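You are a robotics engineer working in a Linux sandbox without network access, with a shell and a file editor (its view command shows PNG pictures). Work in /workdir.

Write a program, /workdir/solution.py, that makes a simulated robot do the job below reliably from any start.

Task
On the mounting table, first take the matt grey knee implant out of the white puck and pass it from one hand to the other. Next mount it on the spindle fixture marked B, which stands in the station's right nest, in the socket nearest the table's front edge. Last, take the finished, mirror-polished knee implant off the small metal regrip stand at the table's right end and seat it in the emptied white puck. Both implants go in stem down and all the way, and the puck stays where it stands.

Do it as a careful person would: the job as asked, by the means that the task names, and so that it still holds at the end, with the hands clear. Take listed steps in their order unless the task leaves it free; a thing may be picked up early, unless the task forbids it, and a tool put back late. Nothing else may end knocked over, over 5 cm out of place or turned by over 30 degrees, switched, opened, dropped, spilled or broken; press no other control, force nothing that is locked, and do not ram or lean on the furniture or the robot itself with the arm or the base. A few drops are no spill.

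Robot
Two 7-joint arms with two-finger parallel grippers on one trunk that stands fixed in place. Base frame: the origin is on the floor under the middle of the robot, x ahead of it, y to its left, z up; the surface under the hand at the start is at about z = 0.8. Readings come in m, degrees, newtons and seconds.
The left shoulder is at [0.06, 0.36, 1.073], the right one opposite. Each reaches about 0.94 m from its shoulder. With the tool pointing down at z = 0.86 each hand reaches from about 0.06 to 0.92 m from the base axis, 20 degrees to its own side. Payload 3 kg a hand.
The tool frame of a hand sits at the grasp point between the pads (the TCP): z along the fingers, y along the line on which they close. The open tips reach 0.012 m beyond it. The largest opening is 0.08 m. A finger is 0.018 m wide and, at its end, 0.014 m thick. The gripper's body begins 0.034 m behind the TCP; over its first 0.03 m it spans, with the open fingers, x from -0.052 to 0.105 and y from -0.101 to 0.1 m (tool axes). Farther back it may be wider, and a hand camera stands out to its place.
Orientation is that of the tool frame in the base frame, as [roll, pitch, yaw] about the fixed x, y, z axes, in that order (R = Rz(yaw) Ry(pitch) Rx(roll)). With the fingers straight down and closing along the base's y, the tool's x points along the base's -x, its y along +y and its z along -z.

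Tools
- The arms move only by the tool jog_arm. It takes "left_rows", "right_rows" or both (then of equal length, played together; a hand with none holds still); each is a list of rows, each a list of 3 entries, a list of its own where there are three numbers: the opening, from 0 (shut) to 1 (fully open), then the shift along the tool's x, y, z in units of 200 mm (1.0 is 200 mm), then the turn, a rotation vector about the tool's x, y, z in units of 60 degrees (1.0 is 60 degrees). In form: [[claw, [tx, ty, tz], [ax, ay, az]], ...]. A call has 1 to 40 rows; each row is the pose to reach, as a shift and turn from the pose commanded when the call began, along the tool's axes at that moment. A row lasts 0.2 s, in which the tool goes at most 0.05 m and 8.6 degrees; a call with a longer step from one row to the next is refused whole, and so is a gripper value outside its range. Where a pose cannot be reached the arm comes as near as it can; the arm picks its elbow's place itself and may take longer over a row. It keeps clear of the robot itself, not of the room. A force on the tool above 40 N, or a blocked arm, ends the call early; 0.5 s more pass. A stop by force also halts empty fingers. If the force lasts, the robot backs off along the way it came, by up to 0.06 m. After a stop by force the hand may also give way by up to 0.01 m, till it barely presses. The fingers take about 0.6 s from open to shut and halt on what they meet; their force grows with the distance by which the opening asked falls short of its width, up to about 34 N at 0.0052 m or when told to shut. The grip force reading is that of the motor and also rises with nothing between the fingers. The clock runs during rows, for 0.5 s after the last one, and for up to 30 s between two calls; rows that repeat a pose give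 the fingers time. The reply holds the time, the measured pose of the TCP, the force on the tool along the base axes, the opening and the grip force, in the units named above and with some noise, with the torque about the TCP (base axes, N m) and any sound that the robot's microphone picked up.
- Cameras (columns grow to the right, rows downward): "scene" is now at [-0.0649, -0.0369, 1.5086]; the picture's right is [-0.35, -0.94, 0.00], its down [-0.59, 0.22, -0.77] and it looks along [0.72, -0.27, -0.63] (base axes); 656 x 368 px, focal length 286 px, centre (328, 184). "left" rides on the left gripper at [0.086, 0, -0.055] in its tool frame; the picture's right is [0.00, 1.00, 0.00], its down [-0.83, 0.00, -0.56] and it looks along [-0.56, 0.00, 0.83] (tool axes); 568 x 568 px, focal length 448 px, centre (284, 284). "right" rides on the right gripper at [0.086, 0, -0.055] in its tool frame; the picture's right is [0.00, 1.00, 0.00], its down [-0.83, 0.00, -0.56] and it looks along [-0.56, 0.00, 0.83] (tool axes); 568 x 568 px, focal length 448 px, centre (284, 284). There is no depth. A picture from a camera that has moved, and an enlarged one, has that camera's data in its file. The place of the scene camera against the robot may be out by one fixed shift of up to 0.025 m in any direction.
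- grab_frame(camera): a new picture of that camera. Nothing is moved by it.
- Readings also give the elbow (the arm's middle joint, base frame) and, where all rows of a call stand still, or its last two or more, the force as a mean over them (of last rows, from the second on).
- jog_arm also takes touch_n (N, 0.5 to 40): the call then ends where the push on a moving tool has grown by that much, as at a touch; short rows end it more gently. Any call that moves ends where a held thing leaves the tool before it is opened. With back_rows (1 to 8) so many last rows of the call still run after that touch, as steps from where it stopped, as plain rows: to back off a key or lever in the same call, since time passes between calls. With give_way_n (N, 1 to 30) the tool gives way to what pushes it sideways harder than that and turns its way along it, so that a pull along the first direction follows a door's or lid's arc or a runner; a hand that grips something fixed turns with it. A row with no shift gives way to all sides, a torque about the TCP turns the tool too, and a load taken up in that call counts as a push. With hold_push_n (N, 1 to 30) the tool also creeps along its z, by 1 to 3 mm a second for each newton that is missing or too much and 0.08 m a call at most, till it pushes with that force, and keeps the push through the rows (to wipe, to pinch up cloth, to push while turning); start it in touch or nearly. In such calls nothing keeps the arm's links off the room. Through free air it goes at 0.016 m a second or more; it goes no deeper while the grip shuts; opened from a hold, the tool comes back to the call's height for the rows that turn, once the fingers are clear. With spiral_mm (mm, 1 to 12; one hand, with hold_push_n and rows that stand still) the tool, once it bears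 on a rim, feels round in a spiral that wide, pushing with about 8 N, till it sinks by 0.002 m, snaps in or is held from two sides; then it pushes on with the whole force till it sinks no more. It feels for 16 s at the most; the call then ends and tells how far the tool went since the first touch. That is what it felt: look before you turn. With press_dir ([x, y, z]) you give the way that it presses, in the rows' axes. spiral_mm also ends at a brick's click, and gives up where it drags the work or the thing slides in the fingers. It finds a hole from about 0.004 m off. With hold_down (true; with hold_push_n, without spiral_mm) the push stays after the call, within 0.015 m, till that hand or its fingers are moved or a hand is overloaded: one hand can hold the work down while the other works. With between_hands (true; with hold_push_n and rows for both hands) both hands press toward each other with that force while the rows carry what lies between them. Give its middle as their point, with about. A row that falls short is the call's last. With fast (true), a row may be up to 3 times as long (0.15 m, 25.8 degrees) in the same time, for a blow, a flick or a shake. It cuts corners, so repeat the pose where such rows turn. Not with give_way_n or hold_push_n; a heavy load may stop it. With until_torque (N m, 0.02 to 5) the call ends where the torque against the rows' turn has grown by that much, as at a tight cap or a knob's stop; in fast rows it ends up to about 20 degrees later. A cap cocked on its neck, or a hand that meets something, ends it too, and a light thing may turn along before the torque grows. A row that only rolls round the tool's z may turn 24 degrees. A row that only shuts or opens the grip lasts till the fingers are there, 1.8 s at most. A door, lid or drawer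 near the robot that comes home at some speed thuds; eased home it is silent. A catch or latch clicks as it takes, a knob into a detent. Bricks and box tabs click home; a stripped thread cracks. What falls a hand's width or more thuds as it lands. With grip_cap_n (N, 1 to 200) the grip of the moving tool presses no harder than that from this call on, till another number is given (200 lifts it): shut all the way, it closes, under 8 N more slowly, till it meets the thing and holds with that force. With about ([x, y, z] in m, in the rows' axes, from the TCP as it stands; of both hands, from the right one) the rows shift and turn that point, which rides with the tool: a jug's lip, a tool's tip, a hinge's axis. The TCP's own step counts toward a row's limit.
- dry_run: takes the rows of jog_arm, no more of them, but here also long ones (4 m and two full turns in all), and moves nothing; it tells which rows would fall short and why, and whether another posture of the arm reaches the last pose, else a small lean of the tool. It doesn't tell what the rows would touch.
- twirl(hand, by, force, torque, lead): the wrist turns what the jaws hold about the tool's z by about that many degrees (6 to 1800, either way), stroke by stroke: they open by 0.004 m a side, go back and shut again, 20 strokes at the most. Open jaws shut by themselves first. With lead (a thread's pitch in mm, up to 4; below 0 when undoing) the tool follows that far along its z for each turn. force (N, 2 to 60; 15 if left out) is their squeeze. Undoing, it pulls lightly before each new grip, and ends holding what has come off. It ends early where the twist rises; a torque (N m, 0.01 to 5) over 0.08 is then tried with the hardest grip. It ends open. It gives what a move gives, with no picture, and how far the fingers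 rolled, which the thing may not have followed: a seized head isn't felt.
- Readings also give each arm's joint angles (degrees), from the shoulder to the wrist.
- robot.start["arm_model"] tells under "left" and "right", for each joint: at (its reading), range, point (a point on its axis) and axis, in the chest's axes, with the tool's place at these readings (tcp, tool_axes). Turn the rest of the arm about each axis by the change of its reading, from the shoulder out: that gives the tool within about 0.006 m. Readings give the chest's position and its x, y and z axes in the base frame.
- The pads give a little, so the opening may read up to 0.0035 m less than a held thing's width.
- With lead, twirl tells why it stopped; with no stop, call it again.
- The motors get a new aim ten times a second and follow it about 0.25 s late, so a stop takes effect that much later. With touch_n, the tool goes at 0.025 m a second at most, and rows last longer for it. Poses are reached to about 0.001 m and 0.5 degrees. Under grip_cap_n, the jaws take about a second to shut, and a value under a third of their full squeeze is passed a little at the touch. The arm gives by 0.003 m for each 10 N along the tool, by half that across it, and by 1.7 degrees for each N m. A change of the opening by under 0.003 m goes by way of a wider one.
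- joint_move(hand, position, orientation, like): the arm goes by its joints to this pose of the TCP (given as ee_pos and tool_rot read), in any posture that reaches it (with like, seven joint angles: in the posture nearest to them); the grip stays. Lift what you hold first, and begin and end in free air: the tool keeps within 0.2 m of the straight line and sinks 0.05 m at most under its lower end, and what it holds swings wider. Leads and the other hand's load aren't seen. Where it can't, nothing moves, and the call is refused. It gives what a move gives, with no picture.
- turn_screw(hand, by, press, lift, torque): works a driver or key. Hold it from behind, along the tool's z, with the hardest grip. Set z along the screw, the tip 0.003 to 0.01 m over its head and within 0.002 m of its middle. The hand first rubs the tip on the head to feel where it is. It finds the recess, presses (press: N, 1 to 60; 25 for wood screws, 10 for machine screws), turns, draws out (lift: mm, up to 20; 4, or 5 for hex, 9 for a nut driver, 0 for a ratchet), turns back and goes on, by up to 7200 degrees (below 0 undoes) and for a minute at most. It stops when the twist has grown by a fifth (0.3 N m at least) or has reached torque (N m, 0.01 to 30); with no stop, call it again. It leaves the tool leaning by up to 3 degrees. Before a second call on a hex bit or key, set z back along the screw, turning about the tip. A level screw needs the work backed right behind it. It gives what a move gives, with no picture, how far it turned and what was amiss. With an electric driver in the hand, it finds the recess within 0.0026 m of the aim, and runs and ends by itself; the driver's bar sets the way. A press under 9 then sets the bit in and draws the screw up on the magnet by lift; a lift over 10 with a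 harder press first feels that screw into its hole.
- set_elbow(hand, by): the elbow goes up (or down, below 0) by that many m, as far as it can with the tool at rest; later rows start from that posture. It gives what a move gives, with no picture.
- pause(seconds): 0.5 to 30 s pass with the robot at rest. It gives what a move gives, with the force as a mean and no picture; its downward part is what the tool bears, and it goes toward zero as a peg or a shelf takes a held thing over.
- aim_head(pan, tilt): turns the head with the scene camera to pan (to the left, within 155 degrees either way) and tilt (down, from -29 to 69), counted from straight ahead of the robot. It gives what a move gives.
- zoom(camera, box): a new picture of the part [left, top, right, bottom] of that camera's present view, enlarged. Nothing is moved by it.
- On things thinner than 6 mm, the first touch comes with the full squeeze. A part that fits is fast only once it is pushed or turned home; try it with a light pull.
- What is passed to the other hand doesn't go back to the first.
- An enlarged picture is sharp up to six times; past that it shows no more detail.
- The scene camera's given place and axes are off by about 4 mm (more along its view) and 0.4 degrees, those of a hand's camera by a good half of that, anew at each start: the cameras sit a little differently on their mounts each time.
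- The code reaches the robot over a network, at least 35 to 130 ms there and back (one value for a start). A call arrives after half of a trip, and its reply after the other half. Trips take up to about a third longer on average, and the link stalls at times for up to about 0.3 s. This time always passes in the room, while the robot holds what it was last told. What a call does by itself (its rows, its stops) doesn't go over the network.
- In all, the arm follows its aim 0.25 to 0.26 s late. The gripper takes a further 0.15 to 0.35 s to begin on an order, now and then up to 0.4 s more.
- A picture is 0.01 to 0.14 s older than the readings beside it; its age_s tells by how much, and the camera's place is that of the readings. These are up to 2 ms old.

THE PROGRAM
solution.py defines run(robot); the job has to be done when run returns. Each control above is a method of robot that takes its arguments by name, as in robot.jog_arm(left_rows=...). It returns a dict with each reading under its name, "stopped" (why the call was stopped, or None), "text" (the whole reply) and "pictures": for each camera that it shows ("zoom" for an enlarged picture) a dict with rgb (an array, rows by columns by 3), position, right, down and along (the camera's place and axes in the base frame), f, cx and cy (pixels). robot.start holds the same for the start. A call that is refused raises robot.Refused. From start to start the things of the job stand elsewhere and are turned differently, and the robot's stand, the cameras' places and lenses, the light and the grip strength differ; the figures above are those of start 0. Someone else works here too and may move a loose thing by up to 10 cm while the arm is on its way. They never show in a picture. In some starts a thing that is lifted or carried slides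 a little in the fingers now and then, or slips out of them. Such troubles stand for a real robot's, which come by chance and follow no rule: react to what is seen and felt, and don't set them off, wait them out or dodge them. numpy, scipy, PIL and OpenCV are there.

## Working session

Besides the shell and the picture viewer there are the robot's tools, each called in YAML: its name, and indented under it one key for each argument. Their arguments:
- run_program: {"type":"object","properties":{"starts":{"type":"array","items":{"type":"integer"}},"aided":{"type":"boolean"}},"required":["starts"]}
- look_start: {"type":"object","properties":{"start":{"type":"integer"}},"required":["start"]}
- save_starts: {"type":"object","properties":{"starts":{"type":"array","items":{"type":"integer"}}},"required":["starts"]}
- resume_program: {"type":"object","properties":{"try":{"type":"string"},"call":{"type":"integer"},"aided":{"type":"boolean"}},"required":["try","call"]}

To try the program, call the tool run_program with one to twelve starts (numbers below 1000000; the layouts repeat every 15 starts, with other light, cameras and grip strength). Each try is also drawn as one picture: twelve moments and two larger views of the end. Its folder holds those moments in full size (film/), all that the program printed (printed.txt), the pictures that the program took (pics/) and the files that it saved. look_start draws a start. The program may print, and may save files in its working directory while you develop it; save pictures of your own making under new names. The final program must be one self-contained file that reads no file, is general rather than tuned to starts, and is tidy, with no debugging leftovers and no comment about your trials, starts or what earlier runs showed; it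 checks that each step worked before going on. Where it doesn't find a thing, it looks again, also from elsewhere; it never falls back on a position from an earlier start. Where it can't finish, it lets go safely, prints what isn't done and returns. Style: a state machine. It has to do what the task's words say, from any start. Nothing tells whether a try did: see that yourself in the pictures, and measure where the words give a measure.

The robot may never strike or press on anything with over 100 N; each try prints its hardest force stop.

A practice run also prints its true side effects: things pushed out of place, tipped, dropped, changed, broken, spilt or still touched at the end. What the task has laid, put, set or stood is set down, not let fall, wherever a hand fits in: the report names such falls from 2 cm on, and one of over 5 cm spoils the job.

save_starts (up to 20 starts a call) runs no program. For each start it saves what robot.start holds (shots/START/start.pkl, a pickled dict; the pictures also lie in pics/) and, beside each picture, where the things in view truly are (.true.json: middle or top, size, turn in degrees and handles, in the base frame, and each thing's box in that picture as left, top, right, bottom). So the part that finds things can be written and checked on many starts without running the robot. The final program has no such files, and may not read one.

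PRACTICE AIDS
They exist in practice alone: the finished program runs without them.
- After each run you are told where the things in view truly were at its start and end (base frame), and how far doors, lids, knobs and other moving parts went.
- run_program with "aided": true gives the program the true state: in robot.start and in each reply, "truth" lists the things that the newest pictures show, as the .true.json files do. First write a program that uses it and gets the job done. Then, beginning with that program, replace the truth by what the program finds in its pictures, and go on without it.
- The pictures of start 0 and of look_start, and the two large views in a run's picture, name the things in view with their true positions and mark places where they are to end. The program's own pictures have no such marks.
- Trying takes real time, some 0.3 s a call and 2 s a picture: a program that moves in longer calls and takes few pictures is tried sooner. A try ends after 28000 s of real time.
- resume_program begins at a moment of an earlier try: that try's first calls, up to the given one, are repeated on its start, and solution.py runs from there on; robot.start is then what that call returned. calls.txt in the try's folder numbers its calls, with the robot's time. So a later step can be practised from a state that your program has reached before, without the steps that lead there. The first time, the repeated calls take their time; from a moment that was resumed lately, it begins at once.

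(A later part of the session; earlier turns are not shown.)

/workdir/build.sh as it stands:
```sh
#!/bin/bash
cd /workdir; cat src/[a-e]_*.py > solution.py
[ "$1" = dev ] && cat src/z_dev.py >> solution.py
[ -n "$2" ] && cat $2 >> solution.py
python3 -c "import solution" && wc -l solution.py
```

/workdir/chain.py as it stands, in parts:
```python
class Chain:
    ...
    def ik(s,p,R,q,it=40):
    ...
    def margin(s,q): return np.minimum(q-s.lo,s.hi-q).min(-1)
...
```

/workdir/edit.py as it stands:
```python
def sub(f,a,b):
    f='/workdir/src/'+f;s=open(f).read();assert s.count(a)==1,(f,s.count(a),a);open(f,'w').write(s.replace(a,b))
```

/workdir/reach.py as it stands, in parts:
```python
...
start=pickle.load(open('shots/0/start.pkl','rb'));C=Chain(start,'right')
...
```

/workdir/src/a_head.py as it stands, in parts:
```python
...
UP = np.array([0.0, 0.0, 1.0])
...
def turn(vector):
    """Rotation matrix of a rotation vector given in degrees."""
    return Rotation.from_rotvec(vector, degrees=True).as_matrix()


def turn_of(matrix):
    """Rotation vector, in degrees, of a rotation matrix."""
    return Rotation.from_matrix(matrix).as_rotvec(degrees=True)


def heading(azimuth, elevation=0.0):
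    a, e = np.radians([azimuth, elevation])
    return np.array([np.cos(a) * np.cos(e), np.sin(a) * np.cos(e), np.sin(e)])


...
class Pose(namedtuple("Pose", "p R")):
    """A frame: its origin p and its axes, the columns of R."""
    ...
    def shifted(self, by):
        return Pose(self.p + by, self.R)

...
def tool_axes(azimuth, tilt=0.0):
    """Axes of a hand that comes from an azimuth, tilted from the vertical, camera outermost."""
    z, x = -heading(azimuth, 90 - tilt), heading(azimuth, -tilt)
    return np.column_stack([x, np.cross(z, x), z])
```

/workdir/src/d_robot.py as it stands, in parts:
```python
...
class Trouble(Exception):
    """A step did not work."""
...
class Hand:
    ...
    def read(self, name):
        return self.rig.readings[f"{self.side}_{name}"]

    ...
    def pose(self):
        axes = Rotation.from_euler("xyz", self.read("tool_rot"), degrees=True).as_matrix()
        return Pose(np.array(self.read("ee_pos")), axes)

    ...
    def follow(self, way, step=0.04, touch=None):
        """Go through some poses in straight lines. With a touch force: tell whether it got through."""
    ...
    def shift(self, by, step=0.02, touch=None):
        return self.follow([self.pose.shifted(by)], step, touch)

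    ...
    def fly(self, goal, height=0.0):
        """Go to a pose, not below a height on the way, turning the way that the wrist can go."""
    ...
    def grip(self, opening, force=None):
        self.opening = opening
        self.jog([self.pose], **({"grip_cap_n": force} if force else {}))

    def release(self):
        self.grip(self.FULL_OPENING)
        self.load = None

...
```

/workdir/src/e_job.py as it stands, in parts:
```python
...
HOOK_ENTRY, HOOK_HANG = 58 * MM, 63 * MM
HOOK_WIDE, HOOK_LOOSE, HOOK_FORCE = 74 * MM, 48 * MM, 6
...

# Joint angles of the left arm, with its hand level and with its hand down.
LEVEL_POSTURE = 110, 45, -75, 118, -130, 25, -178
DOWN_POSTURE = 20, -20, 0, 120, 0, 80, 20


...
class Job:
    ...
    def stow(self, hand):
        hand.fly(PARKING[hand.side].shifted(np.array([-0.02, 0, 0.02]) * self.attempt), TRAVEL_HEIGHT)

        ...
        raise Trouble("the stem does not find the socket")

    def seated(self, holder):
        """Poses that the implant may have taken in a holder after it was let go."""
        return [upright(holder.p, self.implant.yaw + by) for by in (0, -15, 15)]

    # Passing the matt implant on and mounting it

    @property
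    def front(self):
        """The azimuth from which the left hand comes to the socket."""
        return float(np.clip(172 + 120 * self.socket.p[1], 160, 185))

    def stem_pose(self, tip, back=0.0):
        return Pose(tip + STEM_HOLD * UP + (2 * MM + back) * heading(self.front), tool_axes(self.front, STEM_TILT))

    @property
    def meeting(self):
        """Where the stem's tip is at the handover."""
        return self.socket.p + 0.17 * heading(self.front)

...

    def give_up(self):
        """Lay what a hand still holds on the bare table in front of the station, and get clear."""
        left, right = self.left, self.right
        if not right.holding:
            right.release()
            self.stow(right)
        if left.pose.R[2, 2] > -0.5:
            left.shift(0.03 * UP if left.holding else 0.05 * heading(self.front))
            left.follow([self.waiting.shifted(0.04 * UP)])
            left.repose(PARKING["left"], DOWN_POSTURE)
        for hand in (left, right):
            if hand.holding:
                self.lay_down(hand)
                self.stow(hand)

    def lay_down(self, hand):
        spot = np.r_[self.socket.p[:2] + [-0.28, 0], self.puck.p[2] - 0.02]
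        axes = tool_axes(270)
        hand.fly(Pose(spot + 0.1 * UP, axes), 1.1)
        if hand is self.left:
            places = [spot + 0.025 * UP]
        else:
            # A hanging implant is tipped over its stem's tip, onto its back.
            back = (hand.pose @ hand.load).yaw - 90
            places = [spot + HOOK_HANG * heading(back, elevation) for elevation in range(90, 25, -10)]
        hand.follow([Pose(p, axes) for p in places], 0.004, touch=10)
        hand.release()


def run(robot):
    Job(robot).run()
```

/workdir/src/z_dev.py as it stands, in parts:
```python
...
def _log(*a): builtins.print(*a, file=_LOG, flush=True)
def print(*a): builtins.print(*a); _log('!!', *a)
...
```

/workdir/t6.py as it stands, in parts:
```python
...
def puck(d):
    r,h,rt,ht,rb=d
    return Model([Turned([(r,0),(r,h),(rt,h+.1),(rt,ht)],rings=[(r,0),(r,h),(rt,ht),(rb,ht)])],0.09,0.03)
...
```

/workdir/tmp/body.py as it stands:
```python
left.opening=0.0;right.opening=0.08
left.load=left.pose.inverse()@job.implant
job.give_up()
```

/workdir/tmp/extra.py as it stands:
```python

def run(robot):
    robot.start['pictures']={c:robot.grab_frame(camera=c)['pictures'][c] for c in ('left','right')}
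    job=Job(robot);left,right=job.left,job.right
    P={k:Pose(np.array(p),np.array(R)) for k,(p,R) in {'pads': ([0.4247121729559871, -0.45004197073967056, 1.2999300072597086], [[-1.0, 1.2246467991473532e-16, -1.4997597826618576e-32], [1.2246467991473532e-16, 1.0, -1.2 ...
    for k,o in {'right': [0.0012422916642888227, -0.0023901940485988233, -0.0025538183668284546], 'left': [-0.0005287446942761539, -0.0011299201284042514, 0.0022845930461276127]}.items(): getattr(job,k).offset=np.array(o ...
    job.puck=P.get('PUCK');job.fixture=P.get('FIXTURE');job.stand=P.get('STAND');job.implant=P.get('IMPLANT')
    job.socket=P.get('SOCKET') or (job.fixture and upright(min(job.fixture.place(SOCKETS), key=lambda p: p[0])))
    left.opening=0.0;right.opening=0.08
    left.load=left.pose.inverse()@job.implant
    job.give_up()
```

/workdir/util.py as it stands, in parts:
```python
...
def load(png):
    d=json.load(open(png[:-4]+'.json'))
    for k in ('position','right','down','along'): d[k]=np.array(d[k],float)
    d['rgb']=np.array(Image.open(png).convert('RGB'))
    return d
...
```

```bash
cd /workdir && cat reach.py | head -70; python3 - <<'EOF'
import pickle
s=pickle.load(open('/workdir/shots/0/start.pkl','rb'))
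print([j['range'] for j in s['arm_model']['left']['joints']] if 'joints' in s['arm_model']['left'] else s['arm_model']['left'])
EOF
```

```text
exec(open('/workdir/xlib.py').read().split('class Arm')[0]);exec(open('/workdir/chain.py').read());u0=unit
exec(open('/workdir/src/a_head.py').read())
np.set_printoptions(precision=0,suppress=True,linewidth=160)
start=pickle.load(open('shots/0/start.pkl','rb'));C=Chain(start,'right')
MOUNT=Pose(np.array([85.64,0,-54.63])*MM,np.array([[0,-0.8272,-0.5619],[1,0,0],[0,-0.5619,0.8272]]))
def vp(t,az,tilt,d):
    A=tool_axes(az,tilt);return Pose(t-A@(MOUNT.p+d*MOUNT.R[:,2]),A)
def q(pose):
    b=azimuth_of(pose.p-[.06,-.36,1]);w=(azimuth_of(pose.R[:,1])+45-b)%360
    q0=np.array([[b,0,0,110,0,70,135-w]],float);s,e=C.ik(pose.p,pose.R,q0,60);return 'x' if e[0]>1e-3 else '%d/%d'%(s[0,3],C.margin(s[0]))
{'at': [38.77, 5.03, 4.09, 81.5, -0.36, 93.47, 42.81], 'range': [[-164.0, 164.0], [-99.0, 99.0], [-164.0, 164.0], [6.0, 174.0], [-164.0, 164.0], [-33.0, 179.0], [-209.0, 119.0]], 'point': [[0.06, 0.36, 0.0], [0.06, 0.36, 0.0], [0.0816, 0.3426, 0.3148], [0.1419, 0.2867, 0.3076], [0.4197, 0.03, 0.4132], [0.4197, 0.03, 0.4132], [0.4842, -0.0298, 0.3062]], 'axis': [[0.0, 0.0, -1.0], [0.6261, 0.7797, 0.0], [-0.0684, 0.0549, -0.9961], [0.6799, 0.7333, -0.0063], [-0.7322, 0.6784, -0.0607], [0.6797, 0.7335, 0.0], [-0.0001, 0.0001, 1.0]], 'slides': [False, False, False, False, False, False, False], 'tcp': [0.4843, -0.0298, 0.2062], 'tool_axes': [[-1.0, 0.0, -0.0001], [0.0, 1.0, -0.0001], [0.0001, -0.0001, -1.0]]}
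```

```bash
cd /workdir && cat chain.py; cat > tmp/lay.py <<'EOF'
exec(open('/workdir/reach.py').read())
C=Chain(start,'left')
def path(q,poses):
    out=[]
    last=poses[0]
    for g in poses[1:]:
        sp=turn_of(last.R.T@g.R)
        for t in np.linspace(0,1,12)[1:]:
            p=Pose(last.p+t*(g.p-last.p),last.R@turn(t*sp))
            s,e=C.ik(p.p,p.R,np.array([q],float),40);q=s[0]
        out.append('%s e%.0f m%d'%(q,e[0]*1000,C.margin(q)));last=g
    return out
for sx,sy in((.745,-.01),(.845,-.01),(.745,.04),(.795,-.06)):
  front=float(np.clip(172+120*sy,160,185));soc=np.array([sx,sy,1.03])
  w=Pose(soc+.17*heading(front)+.06*heading(front-90)+.092*heading(front)+.067*UP,tool_axes(front,85))
  for az,tilt in((front,45),(front,20),(front-30,45),(front-40,20),(front-60,30)):
    spot=np.array([sx-.28,sy,.83])
    A=tool_axes(az,tilt)
    print(sx,sy,az,tilt,path([126,28,-98,133,-152,28,-176],[w,Pose(spot+.2*UP,A),Pose(spot,A)]))
EOF
python3 tmp/lay.py
```

```text
class Chain:
    def __init__(s,start,hand):
        m=start['arm_model'][hand]
        s.at=np.array(m['at']);s.lo,s.hi=np.array(m['range'],float).T
        C=np.array(start['chest axes']).T;c=np.array(start['chest position'])
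        s.pt=np.array(m['point'])@C.T+c;s.ax=np.array([unit(a) for a in m['axis']])@C.T
        s.tcp=C@np.array(m['tcp'])+c;s.R0=Rot.from_matrix(C@np.array(m['tool_axes']).T).as_matrix()
        s.K=[np.cross(np.eye(3),a) for a in s.ax]
    def fk(s,q):
        n=len(q);R=np.tile(np.eye(3),(n,1,1));t=np.zeros((n,3));P=np.empty((n,7,3));A=np.empty((n,7,3))
        th=np.radians(q-s.at)
        for i,K in enumerate(s.K):
            P[:,i]=R@s.pt[i]+t;A[:,i]=R@s.ax[i]
            R=R@(np.eye(3)+np.sin(th[:,i,None,None])*K+(1-np.cos(th[:,i,None,None]))*(K@K))
            t=P[:,i]-R@s.pt[i]
        return R@s.tcp+t,R@s.R0,P,A
    def ik(s,p,R,q,it=40):
        q=np.array(q,float)
        for k in range(it):
            pp,RR,P,A=s.fk(q)
            e=np.c_[p-pp,0.3*Rot.from_matrix(R@RR.transpose(0,2,1)).as_rotvec()]
            J=np.concatenate([np.cross(A,pp[:,None]-P),0.3*A],2)
            dq=np.degrees(J@np.linalg.solve(J.transpose(0,2,1)@J+1e-4*np.eye(6),e[...,None]))[...,0]
            q=np.clip(q+dq*np.minimum(1,25/(np.abs(dq).max(1,keepdims=True)+1e-9)),s.lo,s.hi)
        return q,np.linalg.norm(e,axis=1)
    def margin(s,q): return np.minimum(q-s.lo,s.hi-q).min(-1)
    def sols(s,p,R,n=400):
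        q,e=s.ik(np.array(p),R,np.random.default_rng(0).uniform(s.lo,s.hi,(n,7)),60)
        q=q[e<1e-3];q=q[np.argsort(-s.margin(q))];out=[]
        for x in q:
            if not any(np.abs(x-o).max()<35 for o in out): out.append(x)
        return np.array(out).reshape(-1,7)
0.745 -0.01 170.8 45 ['[ 122.   47.  -94.  118. -128.  -29. -183.] e0 m3', '[  96.   38.  -53.  124. -127.    4. -184.] e0 m24']
0.745 -0.01 170.8 20 ['[  85.   29.  -51.   93. -164.  -33. -156.] e118 m0', '[  72.   41.  -34.  102. -161.  -27. -156.] e0 m3']
0.745 -0.01 140.8 45 ['[ 102.    5.  -66.  123. -149.  -11. -209.] e0 m0', '[  23.   24.   17.  128. -164.   17. -201.] e0 m0']
0.745 -0.01 130.8 20 ['[  59.   19.  -23.   97. -164.  -33. -200.] e86 m0', '[  44.   34.   -7.  106. -160.  -22. -208.] e0 m1']
0.745 -0.01 110.80000000000001 30 ['[ 164.   17. -146.  149. -164.   23. -107.] e712 m0', '[ 164.  -36. -143.  114. -164.  -11. -209.] e262 m0']
0.845 -0.01 170.8 45 ['[  98.   45.  -79.  101. -132.  -29. -183.] e0 m3', '[  76.   44.  -44.  108. -130.   -1. -188.] e0 m20']
0.845 -0.01 170.8 20 ['[  60.   39.  -35.   69. -164.  -33. -159.] e175 m0', '[  56.   52.  -26.   79. -164.  -33. -158.] e20 m0']
0.845 -0.01 140.8 45 ['[  31.   16.    1.  104. -164.  -16. -200.] e0 m0', '[  13.   36.   21.  110. -164.    8. -209.] e9 m0']
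0.845 -0.01 130.8 20 ['[  41.   34.  -12.   72. -164.  -33. -203.] e153 m0', '[  36.   47.   -5.   82. -164.  -33. -208.] e0 m0']
0.845 -0.01 110.80000000000001 30 ['[ 164.  -32. -142.   85. -164.  -33. -209.] e264 m0', '[ 164.  -49. -145.   91. -164.  -23. -209.] e300 m0']
0.745 0.04 176.8 45 ['[ 124.   50. -100.  125. -125.  -30. -185.] e0 m2', '[  96.   35.  -56.  131. -126.    6. -184.] e0 m24']
0.745 0.04 176.8 20 ['[  91.   26.  -61.  102. -164.  -33. -155.] e102 m0', '[  73.   38.  -37.  110. -158.  -25. -157.] e0 m5']
0.745 0.04 146.8 45 ['[ 149.    6. -114.  128. -163.  -10. -191.] e0 m0', '[  21.   20.   15.  134. -164.   20. -197.] e1 m0']
0.745 0.04 136.8 20 ['[  68.   15.  -37.  106. -162.  -33. -201.] e69 m0', '[  41.   29.   -8.  114. -157.  -18. -209.] e0 m0']
0.745 0.04 116.80000000000001 30 ['[ 164.  -14. -130.  111. -164.  -33. -209.] e87 m0', '[ 164.  -33. -143.  120. -164.   -8. -209.] e208 m0']
0.795 -0.06 164.8 45 ['[ 106.   43.  -79.  102. -135.  -28. -181.] e0 m4', '[  85.   44.  -46.  109. -132.   -1. -185.] e0 m24']
0.795 -0.06 164.8 20 ['[  68.   38.  -36.   71. -164.  -33. -159.] e168 m0', '[  63.   50.  -26.   81. -164.  -33. -158.] e14 m0']
0.795 -0.06 134.8 45 ['[  39.   15.    0.  106. -164.  -15. -200.] e0 m0', '[  19.   35.   21.  112. -164.    9. -209.] e6 m0']
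0.795 -0.06 124.80000000000001 20 ['[  48.   32.  -12.   74. -164.  -33. -203.] e145 m0', '[  42.   46.   -4.   84. -164.  -32. -208.] e0 m0']
0.795 -0.06 104.80000000000001 30 ['[ 164.  -30. -138.   89. -164.  -33. -209.] e280 m0', '[ 164.  -46. -147.   93. -164.  -23. -209.] e288 m0']
```

```bash
cd /workdir && cat > tmp/ed.py <<'EOF'
f='/workdir/src/e_job.py'
s=open(f).read()
a=s.index('    def give_up(self'); b=s.index('def run(robot)')
new='''    def give_up(self):
        """Lay what a hand still holds on the table, and get clear."""
        left, right = self.left, self.right
        if left.holding or not right.holding:
            right.release()
            self.stow(right)
        if left.pose.lean < 120:
            left.shift(0.03 * UP if left.holding else 0.05 * heading(self.front))
            left.follow([self.waiting])
        if left.holding:
            self.lay_down_left()
        if right.holding:
            self.lay_down_right()

    def bare_table(self, aside):
        """A place on the table in front of the station."""
        return np.r_[self.socket.p[:2] + [-0.27, aside], self.puck.p[2] - 0.02]

    def lay_down_left(self):
        """The implant comes down on its stem's tip, leaning away from the table's edge."""
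        hand, above = self.left, Pose(self.bare_table(0) + 0.08 * UP, tool_axes(self.front, 45))
        hand.follow([above])
        hand.shift(-0.065 * UP, 0.004, touch=5)
        hand.release()
        hand.follow([above, self.waiting])

    def lay_down_right(self):
        """The hanging implant is tipped over its stem's tip, onto its back."""
        hand, spot, axes = self.right, self.bare_table(-0.17), tool_axes(270)
        hand.fly(Pose(spot + 0.1 * UP, axes), 1.1)
        back = (hand.pose @ hand.load).yaw - 90
        arc = [Pose(spot + HOOK_HANG * heading(back, elevation), axes) for elevation in range(90, 25, -10)]
        hand.follow(arc, 0.004, touch=10)
        hand.release()
        self.stow(hand)


'''
s=s[:a]+new+s[b:]
s=s.replace('''# Joint angles of the left arm, with its hand level and with its hand down.
LEVEL_POSTURE = 110, 45, -75, 118, -130, 25, -178
DOWN_POSTURE = 20, -20, 0, 120, 0, 80, 20
''','''# Joint angles of the left arm with its hand level.
LEVEL_POSTURE = 110, 45, -75, 118, -130, 25, -178
''')
open(f,'w').write(s)
EOF
python3 tmp/ed.py; python3 resume.py 029_start103 51 tmp/body.py && ./build.sh dev tmp/extra.py
```

```text
1141 solution.py
```

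resume_program:
  try: "029_start103"
  call: 51
  aided: true

```text
start 103: the program ran to its end; ended at 124 s after 10 calls; force stops 0; side effects: catch tray right was pushed out of place; picture: runs/033_start103/film.png
truly, at the start (base frame, m): matt knee implant middle [0.56, -0.3, 0.859], turned -90.0 degrees; fixture B socket 1 top [0.845, -0.01, 1.03], turned -110.0 degrees; polished knee implant middle [0.695, -0.65, 1.029], turned -30.0 degrees; white puck socket top [0.56, -0.3, 0.82], turned -90.0 degrees; spindle fixture middle [0.9, -0.01, 1.19], turned -90.0 degrees
truly, at the end (base frame, m): matt knee implant middle [0.659, -0.018, 0.838], turned -89.0 degrees; fixture B socket 1 top [0.845, -0.01, 1.03], turned -110.0 degrees; polished knee implant middle [0.695, -0.65, 1.029], turned -30.0 degrees; white puck socket top [0.56, -0.3, 0.82], turned -90.0 degrees; catch tray middle [0.781, -0.024, 0.807], turned -100.0 degrees; right turning nest middle [0.9, -0.01, 0.959], turned to -0.0 degrees (shut 0.0, open 360.0); catch tray middle [0.725, 0.3, 0.807], turned -90.0 degrees; spindle fixture middle [0.9, -0.01, 1.19], turned -90.0 degrees; left turning nest middle [0.9, 0.31, 0.959], turned to 0.0 degrees (shut 0.0, open 360.0); spindle fixture middle [0.9, 0.31, 1.19], turned -90.0 degrees; middle table drawer middle [0.62, 0.257, 0.665], slid to 0.0 (shut 0.0, open 0.38)
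truly, parts that move: right turning nest turns from 0 (shut) to 360 (open) degrees: -0 at the start, -0 to -0 on the way, -0 at the end; left turning nest turns from 0 (shut) to 360 (open) degrees: 0 at the start, 0 to 0 on the way, 0 at the end; middle table drawer slides from 0 (shut) to 380 (open) mm: 0 at the start, 0 to 0 on the way, 0 at the end; main switch turns from 0 (shut) to 90 (open) degrees: 90 at the start, 90 to 90 on the way, 90 at the end; air shut-off valve turns from 0 (shut) to 90 (open) degrees: 90 at the start, 90 to 90 on the way, 90 at the end
```

```bash
cd /workdir && cut -c1-200 runs/033_start103/log.txt | sed 's/  */ /g'
```

```text
== give_up
 1 t106 jog right 1 [0.7946, -0.1877, 1.1745] g79.8 F [-0.1, -0.8, 0.3] q [5, 29, 1, 70, 36, 70, -78] 
 2 t110 jog right 16 [0.4244, -0.4507, 1.2996] g79.8 F [0.6, 0.6, -0.4] q [-7, -30, -5, 114, -2, 96, -12] 
 3 t111 jog left 4 [0.8418, -0.0133, 1.1179] g11.5 F [0.0, -0.5, -2.5] q [60, 63, -68, 56, -129, -3, -176] 
 4 t114 jog left 9 [0.5943, 0.0914, 1.0581] g11.5 F [0.0, 0.0, -2.9] q [119, 32, -89, 134, -152, 32, -169] 
== lay_down_left
 5 t116 jog left 8 [0.5746, -0.0068, 0.8806] g11.5 F [-0.2, 0.1, -3.2] q [82, 44, -52, 104, -141, -9, -175] 
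 6 t120 jog left 19 [0.5738, -0.0069, 0.8311] g11.5 F [-0.7, -0.2, -0.9] q [77, 47, -46, 104, -142, -5, -174] stopped in row 15 (left hand): the force on the tool changed by as much as was asked; th
 7 t121 jog left 1 [0.5734, -0.0073, 0.832] g79.4 F [-0.6, -0.6, 1.4] q [77, 46, -46, 104, -142, -4, -174] 
 8 t124 jog left 10 [0.5959, 0.0918, 1.0553] g79.4 F [-0.1, -0.5, -0.2] q [118, 28, -88, 135, -151, 35, -174] 
```

```bash
cd /workdir && cat > tmp/ed.py <<'EOF'
exec(open('/workdir/edit.py').read())
f='e_job.py'
sub(f,'''    def bare_table(self, aside):
        """A place on the table in front of the station."""
        return np.r_[self.socket.p[:2] + [-0.27, aside], self.puck.p[2] - 0.02]
''','''    @property
    def bare_table(self):
        """A place at the station's front right corner, where an implant has room to roll."""
        return np.r_[self.socket.p[:2] + [-0.27, -0.13], self.puck.p[2] - 0.02]
''')
sub(f,'self.bare_table(0) + 0.08','self.bare_table + 0.08')
sub(f,'self.bare_table(-0.17)','self.bare_table')
sub(f,'hand.shift(-0.065 * UP, 0.004, touch=5)','hand.shift(-0.06 * UP, 0.003, touch=10)')
EOF
python3 tmp/ed.py; python3 resume.py 029_start103 51 tmp/body.py && ./build.sh dev tmp/extra.py
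```

```text
1142 solution.py
```

resume_program:
  try: "029_start103"
  call: 51
  aided: true

```text
start 103: the program ran to its end; ended at 126 s after 10 calls; force stops 0; side effects: none; picture: runs/034_start103/film.png
truly, at the start (base frame, m): matt knee implant middle [0.56, -0.3, 0.859], turned -90.0 degrees; fixture B socket 1 top [0.845, -0.01, 1.03], turned -110.0 degrees; polished knee implant middle [0.695, -0.65, 1.029], turned -30.0 degrees; white puck socket top [0.56, -0.3, 0.82], turned -90.0 degrees; spindle fixture middle [0.9, -0.01, 1.19], turned -90.0 degrees
truly, at the end (base frame, m): matt knee implant middle [0.66, -0.148, 0.838], turned -96.0 degrees; fixture B socket 1 top [0.845, -0.01, 1.03], turned -110.0 degrees; polished knee implant middle [0.695, -0.65, 1.029], turned -30.0 degrees; white puck socket top [0.56, -0.3, 0.82], turned -90.0 degrees; catch tray middle [0.725, -0.02, 0.807], turned -90.0 degrees; right turning nest middle [0.9, -0.01, 0.959], turned to -0.0 degrees (shut 0.0, open 360.0); spindle fixture middle [0.9, -0.01, 1.19], turned -90.0 degrees; left turning nest middle [0.9, 0.31, 0.959], turned to 0.0 degrees (shut 0.0, open 360.0); spindle fixture middle [0.9, 0.31, 1.19], turned -90.0 degrees; middle table drawer middle [0.62, 0.257, 0.665], slid to 0.0 (shut 0.0, open 0.38)
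truly, parts that move: right turning nest turns from 0 (shut) to 360 (open) degrees: -0 at the start, -0 to -0 on the way, -0 at the end; left turning nest turns from 0 (shut) to 360 (open) degrees: 0 at the start, 0 to 0 on the way, 0 at the end; middle table drawer slides from 0 (shut) to 380 (open) mm: 0 at the start, 0 to 0 on the way, 0 at the end; air pressure knob turns from 0 (shut) to 1080 (open) degrees: 1080 at the start, 1080 to 1080 on the way, 1080 at the end; air shut-off valve turns from 0 (shut) to 90 (open) degrees: 90 at the start, 90 to 90 on the way, 90 at the end; main switch turns from 0 (shut) to 90 (open) degrees: 90 at the start, 90 to 90 on the way, 90 at the end
```

```bash
cd /workdir && cut -c1-200 runs/034_start103/log.txt | sed 's/  */ /g'; sed -n '/== hook_polished/,/== check_pol/p' runs/029_start102/log.txt | cut -c1-70 | sed 's/  */ /g' | tail -14
```

```text
== give_up
 1 t106 jog right 1 [0.7946, -0.1877, 1.1745] g79.8 F [-0.1, -0.8, 0.3] q [5, 29, 1, 70, 36, 70, -78] 
 2 t110 jog right 16 [0.424, -0.4503, 1.2995] g79.8 F [1.1, -0.1, -0.2] q [-7, -30, -5, 115, -2, 96, -12] 
 3 t111 jog left 4 [0.8419, -0.0132, 1.1179] g11.5 F [1.0, 0.6, -3.4] q [60, 63, -68, 56, -128, -3, -176] 
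 4 t114 jog left 9 [0.5932, 0.0907, 1.0584] g11.5 F [-0.2, -0.5, -3.2] q [119, 33, -90, 134, -152, 32, -169] 
== lay_down_left
 5 t117 jog left 10 [0.5775, -0.1369, 0.8812] g11.5 F [-0.5, -0.1, -2.0] q [85, 71, -66, 69, -136, -33, -154] 
 6 t121 jog left 23 [0.5748, -0.1362, 0.831] g11.5 F [1.0, -1.2, -1.1] q [84, 75, -63, 69, -134, -30, -153] stopped in row 21 (left hand): the force on the tool changed by as much as was asked; the 
 7 t123 jog left 1 [0.5748, -0.1371, 0.8316] g79.9 F [-0.4, -0.3, 2.1] q [84, 75, -63, 69, -134, -30, -153] 
 8 t126 jog left 12 [0.5943, 0.0899, 1.0566] g79.9 F [-0.1, -0.4, 0.1] q [118, 42, -89, 133, -155, 29, -158] 
 82 t180 jog right 18 [0.4224, -0.2974, 1.0549] g45.8 F [-0.5, -0.2,
fit IMPLANT ['083_right'] score 0.61 p [ 422.7 -298.1 992. ] yaw 29.9
search PUCK ['083_right'] score 0.65 p [ 421.8 -301.3 820.8] yaw 0.0 
 84 t184 jog right 7 [0.421, -0.3033, 0.9219] g45.8 F [0.4, 0.4, -3.
== insert_polished
 85 t185 jog right 3 [0.4219, -0.3008, 0.916] g45.8 F [0.9, 0.1, -3.
fit IMPLANT ['086_right'] score 0.59 p [ 422.1 -301.1 852.9] yaw 30.6
fit PUCK ['086_right'] score 0.58 p [ 422.4 -300.9 820.8] yaw 0.0 lea
 87 t193 jog right 25 [0.4223, -0.2999, 0.9067] g45.8 F [-0.5, -0.1,
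 88 t197 jog right 19 [0.4223, -0.301, 0.8827] g45.6 F [0.1, -0.8, -
fit IMPLANT ['089_right'] score 0.58 p [ 420.5 -298.4 820.1] yaw 29.8
fit PUCK ['089_right'] score 0.54 p [ 422.4 -300.6 820.8] yaw 0.0 lea
 90 t200 jog right 1 [0.4222, -0.301, 0.8817] g80.0 F [0.0, -0.6, -0
== check_polished
```

```bash
cd /workdir && python3 - <<'EOF'
exec(open('/workdir/edit.py').read())
sub('e_job.py','tool_axes(self.front, 45))','tool_axes(self.front, 50))')
EOF
cat > tmp/faults.py <<'EOF'

_N = Counter()
def _before(name, act):
    f = getattr(Job, name)
    def g(self):
        _N[name] += 1
        act(self, _N[name])
        return f(self)
    g.__name__ = name; setattr(Job, name, g)
def _move(job, by, *names):
    _log('## belief moved', by, names)
    for n in names: setattr(job, n, getattr(job, n).shifted(np.array([*by, 0])))
def _hook_matt(job, n):
    if n == 1: _move(job, (0.03, -0.02), 'implant', 'puck')
    if n == 2: _move(job, (0.007, 0.006), 'implant', 'puck')
def _lift_matt(job, n):
    if n == 1:
        _log('## let go'); h = job.right; h.shift(-0.008 * UP, 0.003); h.grip(HOOK_WIDE); h.shift(0.06 * UP); h.grip(0.0)
def _hook_polished(job, n):
    if n == 1: _move(job, (-0.009, 0.008), 'implant')
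def _bring_polished(job, n):
    if n == 1: _move(job, (0.06, -0.07), 'puck')
def _insert_polished(job, n):
    if n == 1: _move(job, (-0.012, 0.01), 'puck')
    if n == 2 and job.socket.p[0] < 0.77: _S['jam'] = True
    if _S.get('jam'): raise Trouble('injected')
for _k in ('hook_matt', 'lift_matt', 'hook_polished', 'bring_polished', 'insert_polished'): _before(_k, globals()['_' + _k])
EOF
./build.sh dev tmp/faults.py
```

```text
1157 solution.py
```

run_program:
  starts: [103,102]
  aided: true

```text
start 103: the program ran to its end; ended at 281 s after 125 calls; force stops 0; side effects: none; picture: runs/035_start103/film.png
truly, at the start (base frame, m): matt knee implant middle [0.56, -0.3, 0.859], turned -90.0 degrees; fixture B socket 1 top [0.845, -0.01, 1.03], turned -110.0 degrees; polished knee implant middle [0.695, -0.65, 1.029], turned -30.0 degrees; white puck socket top [0.56, -0.3, 0.82], turned -90.0 degrees; spindle fixture middle [0.9, -0.01, 1.19], turned -90.0 degrees
truly, at the end (base frame, m): matt knee implant middle [0.846, -0.01, 1.069], turned -99.0 degrees; fixture B socket 1 top [0.845, -0.01, 1.03], turned -110.0 degrees; polished knee implant middle [0.561, -0.3, 0.859], turned 30.0 degrees; white puck socket top [0.56, -0.3, 0.82], turned -90.0 degrees; catch tray middle [0.725, -0.02, 0.807], turned -90.0 degrees; right turning nest middle [0.9, -0.01, 0.959], turned to -0.0 degrees (shut 0.0, open 360.0); catch tray middle [0.725, 0.3, 0.807], turned -90.0 degrees; spindle fixture middle [0.9, -0.01, 1.19], turned -90.0 degrees; left turning nest middle [0.9, 0.31, 0.959], turned to 0.0 degrees (shut 0.0, open 360.0); spindle fixture middle [0.9, 0.31, 1.19], turned -90.0 degrees; middle table drawer middle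 [0.62, 0.257, 0.665], slid to 0.0 (shut 0.0, open 0.38)
truly, parts that move: right turning nest turns from 0 (shut) to 360 (open) degrees: -0 at the start, -0 to -0 on the way, -0 at the end; left turning nest turns from 0 (shut) to 360 (open) degrees: 0 at the start, 0 to 0 on the way, 0 at the end; middle table drawer slides from 0 (shut) to 380 (open) mm: 0 at the start, 0 to 0 on the way, 0 at the end; right table drawer slides from 0 (shut) to 380 (open) mm: 0 at the start, 0 to 0 on the way, 0 at the end
hook_matt: the matt implant is not seen where it was expected
lift_matt: the right hand was stopped: stopped in row 5 (right hand): the held thing left the tool; the commanded pose is now the measured one
insert_polished: the puck is not seen where it was expected
The job is done.

start 102: the program ran to its end; ended at 336 s after 146 calls; force stops 0; side effects: none; picture: runs/035_start102/film.png
truly, at the start (base frame, m): matt knee implant middle [0.422, -0.3, 0.859], turned -90.0 degrees; fixture B socket 1 top [0.745, -0.01, 1.03], turned -110.0 degrees; polished knee implant middle [0.595, -0.65, 1.029], turned -30.0 degrees; white puck socket top [0.422, -0.3, 0.82], turned -90.0 degrees; spindle fixture middle [0.8, -0.01, 1.19], turned -90.0 degrees
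truly, at the end (base frame, m): matt knee implant middle [0.746, -0.01, 1.069], turned -100.0 degrees; fixture B socket 1 top [0.745, -0.01, 1.03], turned -110.0 degrees; polished knee implant middle [0.422, -0.3, 0.859], turned 30.0 degrees; white puck socket top [0.422, -0.301, 0.82], turned -90.0 degrees; catch tray middle [0.587, -0.02, 0.807], turned -90.0 degrees; right turning nest middle [0.8, -0.01, 0.959], turned to 0.0 degrees (shut 0.0, open 360.0); spindle fixture middle [0.8, -0.01, 1.19], turned -90.0 degrees; left turning nest middle [0.8, 0.31, 0.959], turned to 0.0 degrees (shut 0.0, open 360.0); spindle fixture middle [0.8, 0.31, 1.19], turned -90.0 degrees; middle table drawer middle [0.52, 0.257, 0.665], slid to 0.0 (shut 0.0, open 0.38)
truly, parts that move: right turning nest turns from 0 (shut) to 360 (open) degrees: -0 at the start, -0 to -0 on the way, 0 at the end; left turning nest turns from 0 (shut) to 360 (open) degrees: 0 at the start, 0 to 0 on the way, 0 at the end; middle table drawer slides from 0 (shut) to 380 (open) mm: 0 at the start, 0 to 0 on the way, 0 at the end; right table drawer slides from 0 (shut) to 380 (open) mm: 0 at the start, 0 to 0 on the way, 0 at the end
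hook_matt: the matt implant is not seen where it was expected
lift_matt: the matt implant has left the fingers
The job is done.
```

```bash
cd /workdir && for d in runs/035*; do echo $d; sed -n '/== find_matt/,$p' $d/log.txt | sed 's/  */ /g' | grep -v -E "^ [0-9]+ t[0-9]+ .*\] $" | grep -v SOCKET | sed -E "s/p \[.*lean [0-9.]+ ERR/ERR/; s/ yaw.*moved/ moved/; s/ q \[.*\] stopped/ stopped/" | cut -c1-150; done
```

```text
runs/035_start102
== find_matt
search FULL_PUCK ['017_scene'] score 0.56 ERR [ 5.8 20.8 -0. ] yaw 1.8 tilt 0.0/0 rival 0.39 3.1s
search PUCK ['019_right', '021_right'] score 0.47 ERR [-0.2 -0.4 0.6] yaw 0.0 tilt 0.0/0 rival 0.10 1.6s
search IMPLANT ['019_right', '021_right'] score 0.61 ERR [-0.3 -0.2 -0.2] yaw -0.1 tilt 0.0/0 rival 0.42 1.6s
## belief moved (0.03, -0.02) ('implant', 'puck')
== hook_matt
fit IMPLANT ['023_right'] score 0.14 ERR [ 31.1 -29.7 -0.1] moved [8.3 2.3 0.1] n/f 0.01 0.14
!! hook_matt: the matt implant is not seen where it was expected
== find_matt
search FULL_PUCK ['026_scene'] score 0.54 ERR [ 5.9 20.7 -0.2] yaw 1.4 tilt 0.0/0 rival 0.38 3.0s
search PUCK ['028_right', '030_right'] score 0.49 ERR [-0.2 -0.6 0.5] yaw 0.0 tilt 0.0/0 rival 0.10 1.6s
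search IMPLANT ['028_right', '030_right'] score 0.63 ERR [-0.4 -0.5 -0.1] yaw 0.1 tilt 0.0/0 rival 0.43 1.8s
## belief moved (0.007, 0.006) ('implant', 'puck')
== hook_matt
fit IMPLANT ['032_right'] score 0.63 ERR [ 0.2 -0.8 0. ] moved [ 6.2 -6.4 0.1] n/f 0.63 0.64
fit IMPLANT ['035_right'] score 0.63 ERR [ 0.5 -0.7 0.3] moved [-0.1 0.6 0.3] n/f 0.63 0.64
## let go
== lift_matt
!! lift_matt: the matt implant has left the fingers
== find_matt
search FULL_PUCK ['050_scene'] score 0.54 ERR [ 6.9 21.6 -0.3] yaw 1.6 tilt 0.0/0 rival 0.39 2.6s
search PUCK ['052_right', '054_right'] score 0.47 ERR [-0.2 -0.4 0.5] yaw 0.0 tilt 0.0/0 rival 0.10 1.7s
search IMPLANT ['052_right', '054_right'] score 0.64 ERR [ 0.4 0.2 -0. ] yaw -0.0 tilt 0.0/0 rival 0.43 1.3s
== hook_matt
fit IMPLANT ['056_right'] score 0.67 ERR [0.6 0. 0. ] moved [0.2 0.4 0.1] n/f 0.67 0.68
fit IMPLANT ['059_right'] score 0.63 ERR [ 1.1 -0.1 0. ] moved [ 0. 0.7 -0. ] n/f 0.63 0.63
== lift_matt
fit IMPLANT ['064_right'] score 0.62 ERR [-0.3 -0.8 0.3] moved [ 0.5 -0.5 0.1] n/f 0.62 0.61 0.61 0.62 0.61 0.24
== hand_over
fit IMPLANT ['067_right'] score 0.65 ERR [ 0.6 -0.4 0.1] moved [-0.3 0.2 0.1] n/f 0.65 0.65 0.65 0.65 0.39 0.24
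== clear_right
== watch_socket
== bring_matt
fit IMPLANT ['077_left', '078_zoom'] score 0.49 ERR [ 0.1 0.7 -0.5] moved [-0.4 -0.2 0.6] n/f 0.49 0.48 0.49 0.48 0.27 0.27
== insert_matt
fit IMPLANT ['080_left', '081_zoom'] score 0.53 ERR [ 0.3 0.7 -1. ] moved [-0.1 0.7 0.2] n/f 0.53 0.54 0.53 0.52 0.34 0.20
 82 t188 jog left 23 [0.7432, -0.009, 1.0802] g11.4 F [-0.4, -0.4, -3.0] stopped in row 18 (left hand): the force on the tool changed by as much as wa
fit IMPLANT ['084_left', '085_zoom'] score 0.55 ERR [-0.3 0. -0.6] moved [ 0. -0.5 -0.1] n/f 0.55 0.53 0.54 0.53 0.38 0.27
 86 t196 jog left 24 [0.7438, -0.0106, 1.0783] g11.4 F [-0.1, -0.5, -2.2] stopped in row 22 (left hand): the force on the tool changed by as much as w
fit IMPLANT ['088_left', '089_zoom'] score 0.55 ERR [ 0.1 0.1 -0.1] moved [-0.1 0.2 0.1] n/f 0.55 0.55 0.54 0.46 0.36 0.28
 90 t205 jog left 25 [0.7441, -0.0102, 1.0785] g11.4 F [0.1, 0.2, -3.3] stopped in row 22 (left hand): the force on the tool changed by as much as was
fit IMPLANT ['092_left', '093_zoom'] score 0.50 ERR [-0.2 0.3 -0. ] moved [ 0.5 -0.4 -0.2] n/f 0.50 0.50 0.50 0.28 0.35 0.24
fit IMPLANT ['096_left', '097_zoom'] score 0.48 ERR [ 0.6 0.9 -0.2] moved [-0.6 0.5 0.2] n/f 0.48 0.46 0.40 0.30 0.27 0.17
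== check_matt
fit IMPLANT ['100_left', '101_zoom'] score 0.48 ERR [-0.1 0.1 0.1] moved [-0.4 0.9 0.2] n/f 0.35 0.48 0.47 0.47
== straighten
 104 t231 jog left 26 [0.705, -0.0046, 1.0793] g0.2 F [-0.5, -0.2, 0.3] stopped in row 17 (left hand): the force on the tool changed by as much as was
fit IMPLANT ['108_left', '109_zoom'] score 0.52 ERR [-0. 0.3 -0.3] moved [-0.4 0.9 -0.1] n/f 0.52 0.51 0.51 0.51
== clear_left
== find_polished
search STAND ['113_scene'] score 0.52 p [ 597.3 -625.3 990.3] yaw -0.7 lean 0.0 rival 0.21 0.8s
search STAND ['115_right', '117_right', '119_right'] score 0.37 p [ 597.3 -653.9 989.7] yaw 0.1 lean 0.0 rival 0.11 2.0s
search IMPLANT ['115_right', '117_right', '119_right'] score 0.50 ERR [ 0.3 -0.3 0.2] yaw 0.6 tilt 0.0/0 rival 0.33 7.5s
## belief moved (-0.009, 0.008) ('implant',)
== hook_polished
fit IMPLANT ['121_right'] score 0.65 ERR [ 0.3 -0.6 -0.1] moved [12. -2. -0.2] n/f 0.18 0.65
fit IMPLANT ['124_right'] score 0.57 ERR [ 0.5 -0.3 0.1] moved [-0.1 -0.2 0.2] n/f 0.57 0.59
== lift_polished
fit IMPLANT ['130_right'] score 0.65 ERR [-0.1 -0.6 0.2] moved [ 0.2 -1.1 0.1] n/f 0.65 0.65 0.65 0.38 0.37 0.40
## belief moved (0.06, -0.07) ('puck',)
== bring_polished
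fit IMPLANT ['132_right'] score 0.59 ERR [ 0.6 -0.4 -0. ] moved [-0.5 -0.1 0. ] n/f 0.59 0.59 0.59 0.59 0.35 0.31
search PUCK ['132_right'] score 0.77 ERR [-0.2 -1.3 0.5] yaw 0.0 tilt 0.0/0 rival 0.14 0.7s
## belief moved (-0.012, 0.01) ('puck',)
== insert_polished
fit IMPLANT ['135_right'] score 0.59 ERR [ 0.4 0. -0.5] moved [-0.1 0.3 -0.4] n/f 0.59 0.59 0.58 0.37 0.38 0.59
fit PUCK ['135_right'] score 0.54 ERR [ 0.1 -0.7 -0.4] moved [12.2 -9.4 -1. ] n/f 0.18 0.54
 138 t312 jog right 18 [0.4223, -0.3011, 0.8824] g44.3 F [-0.9, -0.5, -3.5] stopped in row 18 (right hand): the force on the tool changed by as much a
fit IMPLANT ['139_right'] score 0.56 ERR [-0. 0.7 0.2] moved [-0.1 3. 1. ] n/f 0.56 0.57 0.56 0.56 0.36 0.40
fit PUCK ['139_right'] score 0.60 ERR [ 0.2 -0.6 -0.7] moved [ 0.1 0. -0.3] n/f 0.60 0.60
== check_polished
search PUCK ['143_right', '145_right'] score 0.40 ERR [-0.6 -0.4 0.6] yaw 0.0 tilt 0.0/0 rival 0.12 1.3s
fit IMPLANT ['143_right', '145_right'] score 0.61 ERR [-0.6 -0.8 -0.1] moved [ 0.2 1. -0.6] n/f 0.61 0.60 0.60 0.60
== finish
!! The job is done.
runs/035_start103
== find_matt
search FULL_PUCK ['017_scene'] score 0.51 ERR [10.7 1. 2.4] yaw 0.4 tilt 0.0/0 rival 0.37 2.3s
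search PUCK ['019_right', '021_right'] score 0.44 ERR [-0.8 -0.1 1.5] yaw 0.0 tilt 0.0/0 rival 0.11 1.3s
search IMPLANT ['019_right', '021_right'] score 0.60 ERR [-0.7 -0.4 0.9] yaw 0.0 tilt 0.0/0 rival 0.45 1.6s
## belief moved (0.03, -0.02) ('implant', 'puck')
== hook_matt
fit IMPLANT ['023_right'] score 0.20 ERR [ 17.8 -24.7 1.2] moved [ 4.9 -11.2 0.3] n/f 0.07 0.20
!! hook_matt: the matt implant is not seen where it was expected
== find_matt
search FULL_PUCK ['026_scene'] score 0.50 ERR [14. -0.5 -0.6] yaw 0.6 tilt 0.0/0 rival 0.36 2.6s
search PUCK ['028_right', '030_right'] score 0.47 ERR [-0.7 -0.2 1.1] yaw 0.0 tilt 0.0/0 rival 0.10 1.4s
search IMPLANT ['028_right', '030_right'] score 0.61 ERR [-0.6 -0.4 0.8] yaw 0.1 tilt 0.0/0 rival 0.45 1.7s
## belief moved (0.007, 0.006) ('implant', 'puck')
== hook_matt
fit IMPLANT ['032_right'] score 0.65 ERR [-0. -0.4 0.5] moved [ 5.9 -6.4 -0.4] n/f 0.65 0.66
fit IMPLANT ['035_right'] score 0.64 ERR [ 0. -0.1 0.1] moved [-0.3 -0.1 -0.4] n/f 0.64 0.63
## let go
 40 t89 jog right 5 [0.5594, -0.3003, 0.8816] g44.0 F [-0.1, -0.5, -0.8] stopped in row 5 (right hand): the held thing left the tool; the commanded po
!! lift_matt: the right hand was stopped: stopped in row 5 (right hand): the held thing left the tool; the commanded pose is now the measured one
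== lift_matt
fit IMPLANT ['042_right'] score 0.63 ERR [-0.6 0.1 -0.4] moved [ 0.2 -0.5 1.3] n/f 0.63 0.63 0.63 0.62 0.43 0.29
== hand_over
fit IMPLANT ['045_right'] score 0.64 ERR [-0.4 -0.9 0.3] moved [-0. 0.1 0.6] n/f 0.64 0.64 0.64 0.64 0.44 0.25
== clear_right
== watch_socket
== bring_matt
fit IMPLANT ['057_left', '058_zoom'] score 0.44 ERR [-0. 0.7 -0.2] moved [-0.6 2.7 0.9] n/f 0.44 0.44 0.44 0.44 0.23 0.34
== insert_matt
fit IMPLANT ['060_left', '061_zoom'] score 0.48 ERR [-0.6 0.2 -0.1] moved [ 0.2 -0.1 0.3] n/f 0.48 0.48 0.47 0.48 0.39 0.18
 62 t135 jog left 23 [0.8411, -0.0082, 1.0797] g11.3 F [-1.1, -0.7, -3.8] stopped in row 21 (left hand): the force on the tool changed by as much as w
fit IMPLANT ['064_left', '065_zoom'] score 0.44 ERR [-0.3 0.1 -0.1] moved [ 0. -0.2 -0.2] n/f 0.44 0.44 0.44 0.44 0.43 0.17
fit IMPLANT ['068_left', '069_zoom'] score 0.48 ERR [-0.6 0.9 0.5] moved [-0.4 -0.3 0.2] n/f 0.48 0.49 0.49 0.48 0.35 0.15
== check_matt
fit IMPLANT ['072_left', '073_zoom'] score 0.41 ERR [-0.7 0.6 -0.3] moved [-0. 1.3 -1. ] n/f 0.33 0.40 0.41 0.40
== straighten
 76 t162 jog left 29 [0.8056, -0.0043, 1.08] g0.0 F [-0.3, 0.8, 0.1] stopped in row 20 (left hand): the force on the tool changed by as much as was as
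fit IMPLANT ['080_left', '081_zoom'] score 0.42 ERR [-0.4 0.3 0.1] moved [-0.4 1.7 -0.6] n/f 0.42 0.41 0.41 0.41
== clear_left
== find_polished
search STAND ['085_scene'] score 0.46 p [ 702.2 -649.2 992.4] yaw -0.7 lean 0.0 rival 0.15 0.7s
search STAND ['087_right', '089_right', '091_right'] score 0.37 p [ 695.3 -652.1 990.9] yaw 1.3 lean 0.0 rival 0.15 1.5s
search IMPLANT ['087_right', '089_right', '091_right'] score 0.53 ERR [0.2 0.1 0.2] yaw 0.2 tilt 0.0/0 rival 0.33 6.6s
## belief moved (-0.009, 0.008) ('implant',)
== hook_polished
fit IMPLANT ['093_right'] score 0.64 ERR [-0.2 -0.1 -0. ] moved [11.4 -2.2 -0.2] n/f 0.08 0.64
fit IMPLANT ['096_right'] score 0.53 ERR [-0.2 -0.1 0.1] moved [ 0.2 -0. 0.1] n/f 0.53 0.53
== lift_polished
fit IMPLANT ['102_right'] score 0.62 ERR [-0.2 -0.7 -0.1] moved [-0.1 0.4 0.2] n/f 0.62 0.62 0.62 0.62 0.36 0.36
## belief moved (0.06, -0.07) ('puck',)
== bring_polished
fit IMPLANT ['104_right'] score 0.57 ERR [0.2 0.1 0.5] moved [-0.2 0.4 0.1] n/f 0.57 0.57 0.57 0.57 0.36 0.26
search PUCK ['104_right'] score 0.56 ERR [-0.5 -1.3 1.1] yaw 0.0 tilt 0.0/0 rival 0.11 0.7s
## belief moved (-0.012, 0.01) ('puck',)
== insert_polished
fit IMPLANT ['107_right'] score 0.58 ERR [ 0.4 -0. -0.1] moved [ 0.4 -0.1 -0.1] n/f 0.58 0.58 0.58 0.38 0.38 0.39
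fit PUCK ['107_right'] score 0.21 ERR [-10.8 5.9 1.3] moved [ 1.7 -2.8 0.1] n/f 0.21 0.21
!! insert_polished: the puck is not seen where it was expected
== bring_polished
fit IMPLANT ['109_right'] score 0.59 ERR [ 0.1 -0.6 -0.7] moved [ 0.1 -0.2 -0.2] n/f 0.59 0.58 0.58 0.58 0.40 0.25
search PUCK ['109_right'] score 0.65 ERR [ 0. -0.8 1.1] yaw 0.0 tilt 0.0/0 rival 0.13 0.8s
== insert_polished
fit IMPLANT ['112_right'] score 0.58 ERR [ 0.2 -0.1 0.1] moved [-0.3 0.8 -0.1] n/f 0.58 0.58 0.58 0.46 0.52 0.31
fit PUCK ['112_right'] score 0.60 ERR [ 0. -1.1 -0.8] moved [-0. -0.3 -2. ] n/f 0.60 0.60
 113 t245 jog right 29 [0.558, -0.3024, 0.9085] g45.4 F [-0.3, 1.1, -2.8] stopped in row 20 (right hand): the force on the tool changed by as much as 
fit IMPLANT ['115_right'] score 0.57 ERR [ 0.7 -0.7 -0.1] moved [ 0.3 -0.4 0.4] n/f 0.57 0.57 0.57 0.57 0.35 0.29
fit PUCK ['115_right'] score 0.60 ERR [ 0.2 -1.3 -0.9] moved [ 0.2 -0.2 -0. ] n/f 0.60 0.60
 117 t257 jog right 18 [0.5603, -0.3009, 0.8816] g44.0 F [-0.5, 0.1, -2.7] stopped in row 17 (right hand): the force on the tool changed by as much as
fit IMPLANT ['118_right'] score 0.58 ERR [ 0.2 -0.5 -0.1] moved [-0.2 0.9 1.1] n/f 0.58 0.58 0.58 0.45 0.56 0.43
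fit PUCK ['118_right'] score 0.63 ERR [-0. -1. -0.7] moved [-0.3 0.2 0.2] n/f 0.63 0.63
== check_polished
search PUCK ['122_right', '124_right'] score 0.41 ERR [-0.6 -0.4 1.2] yaw 0.0 tilt 0.0/0 rival 0.11 1.4s
fit IMPLANT ['122_right', '124_right'] score 0.53 ERR [-1.1 -0.2 0.3] moved [ 0. 0. -0.8] n/f 0.53 0.53 0.52 0.53
== finish
!! The job is done.
```

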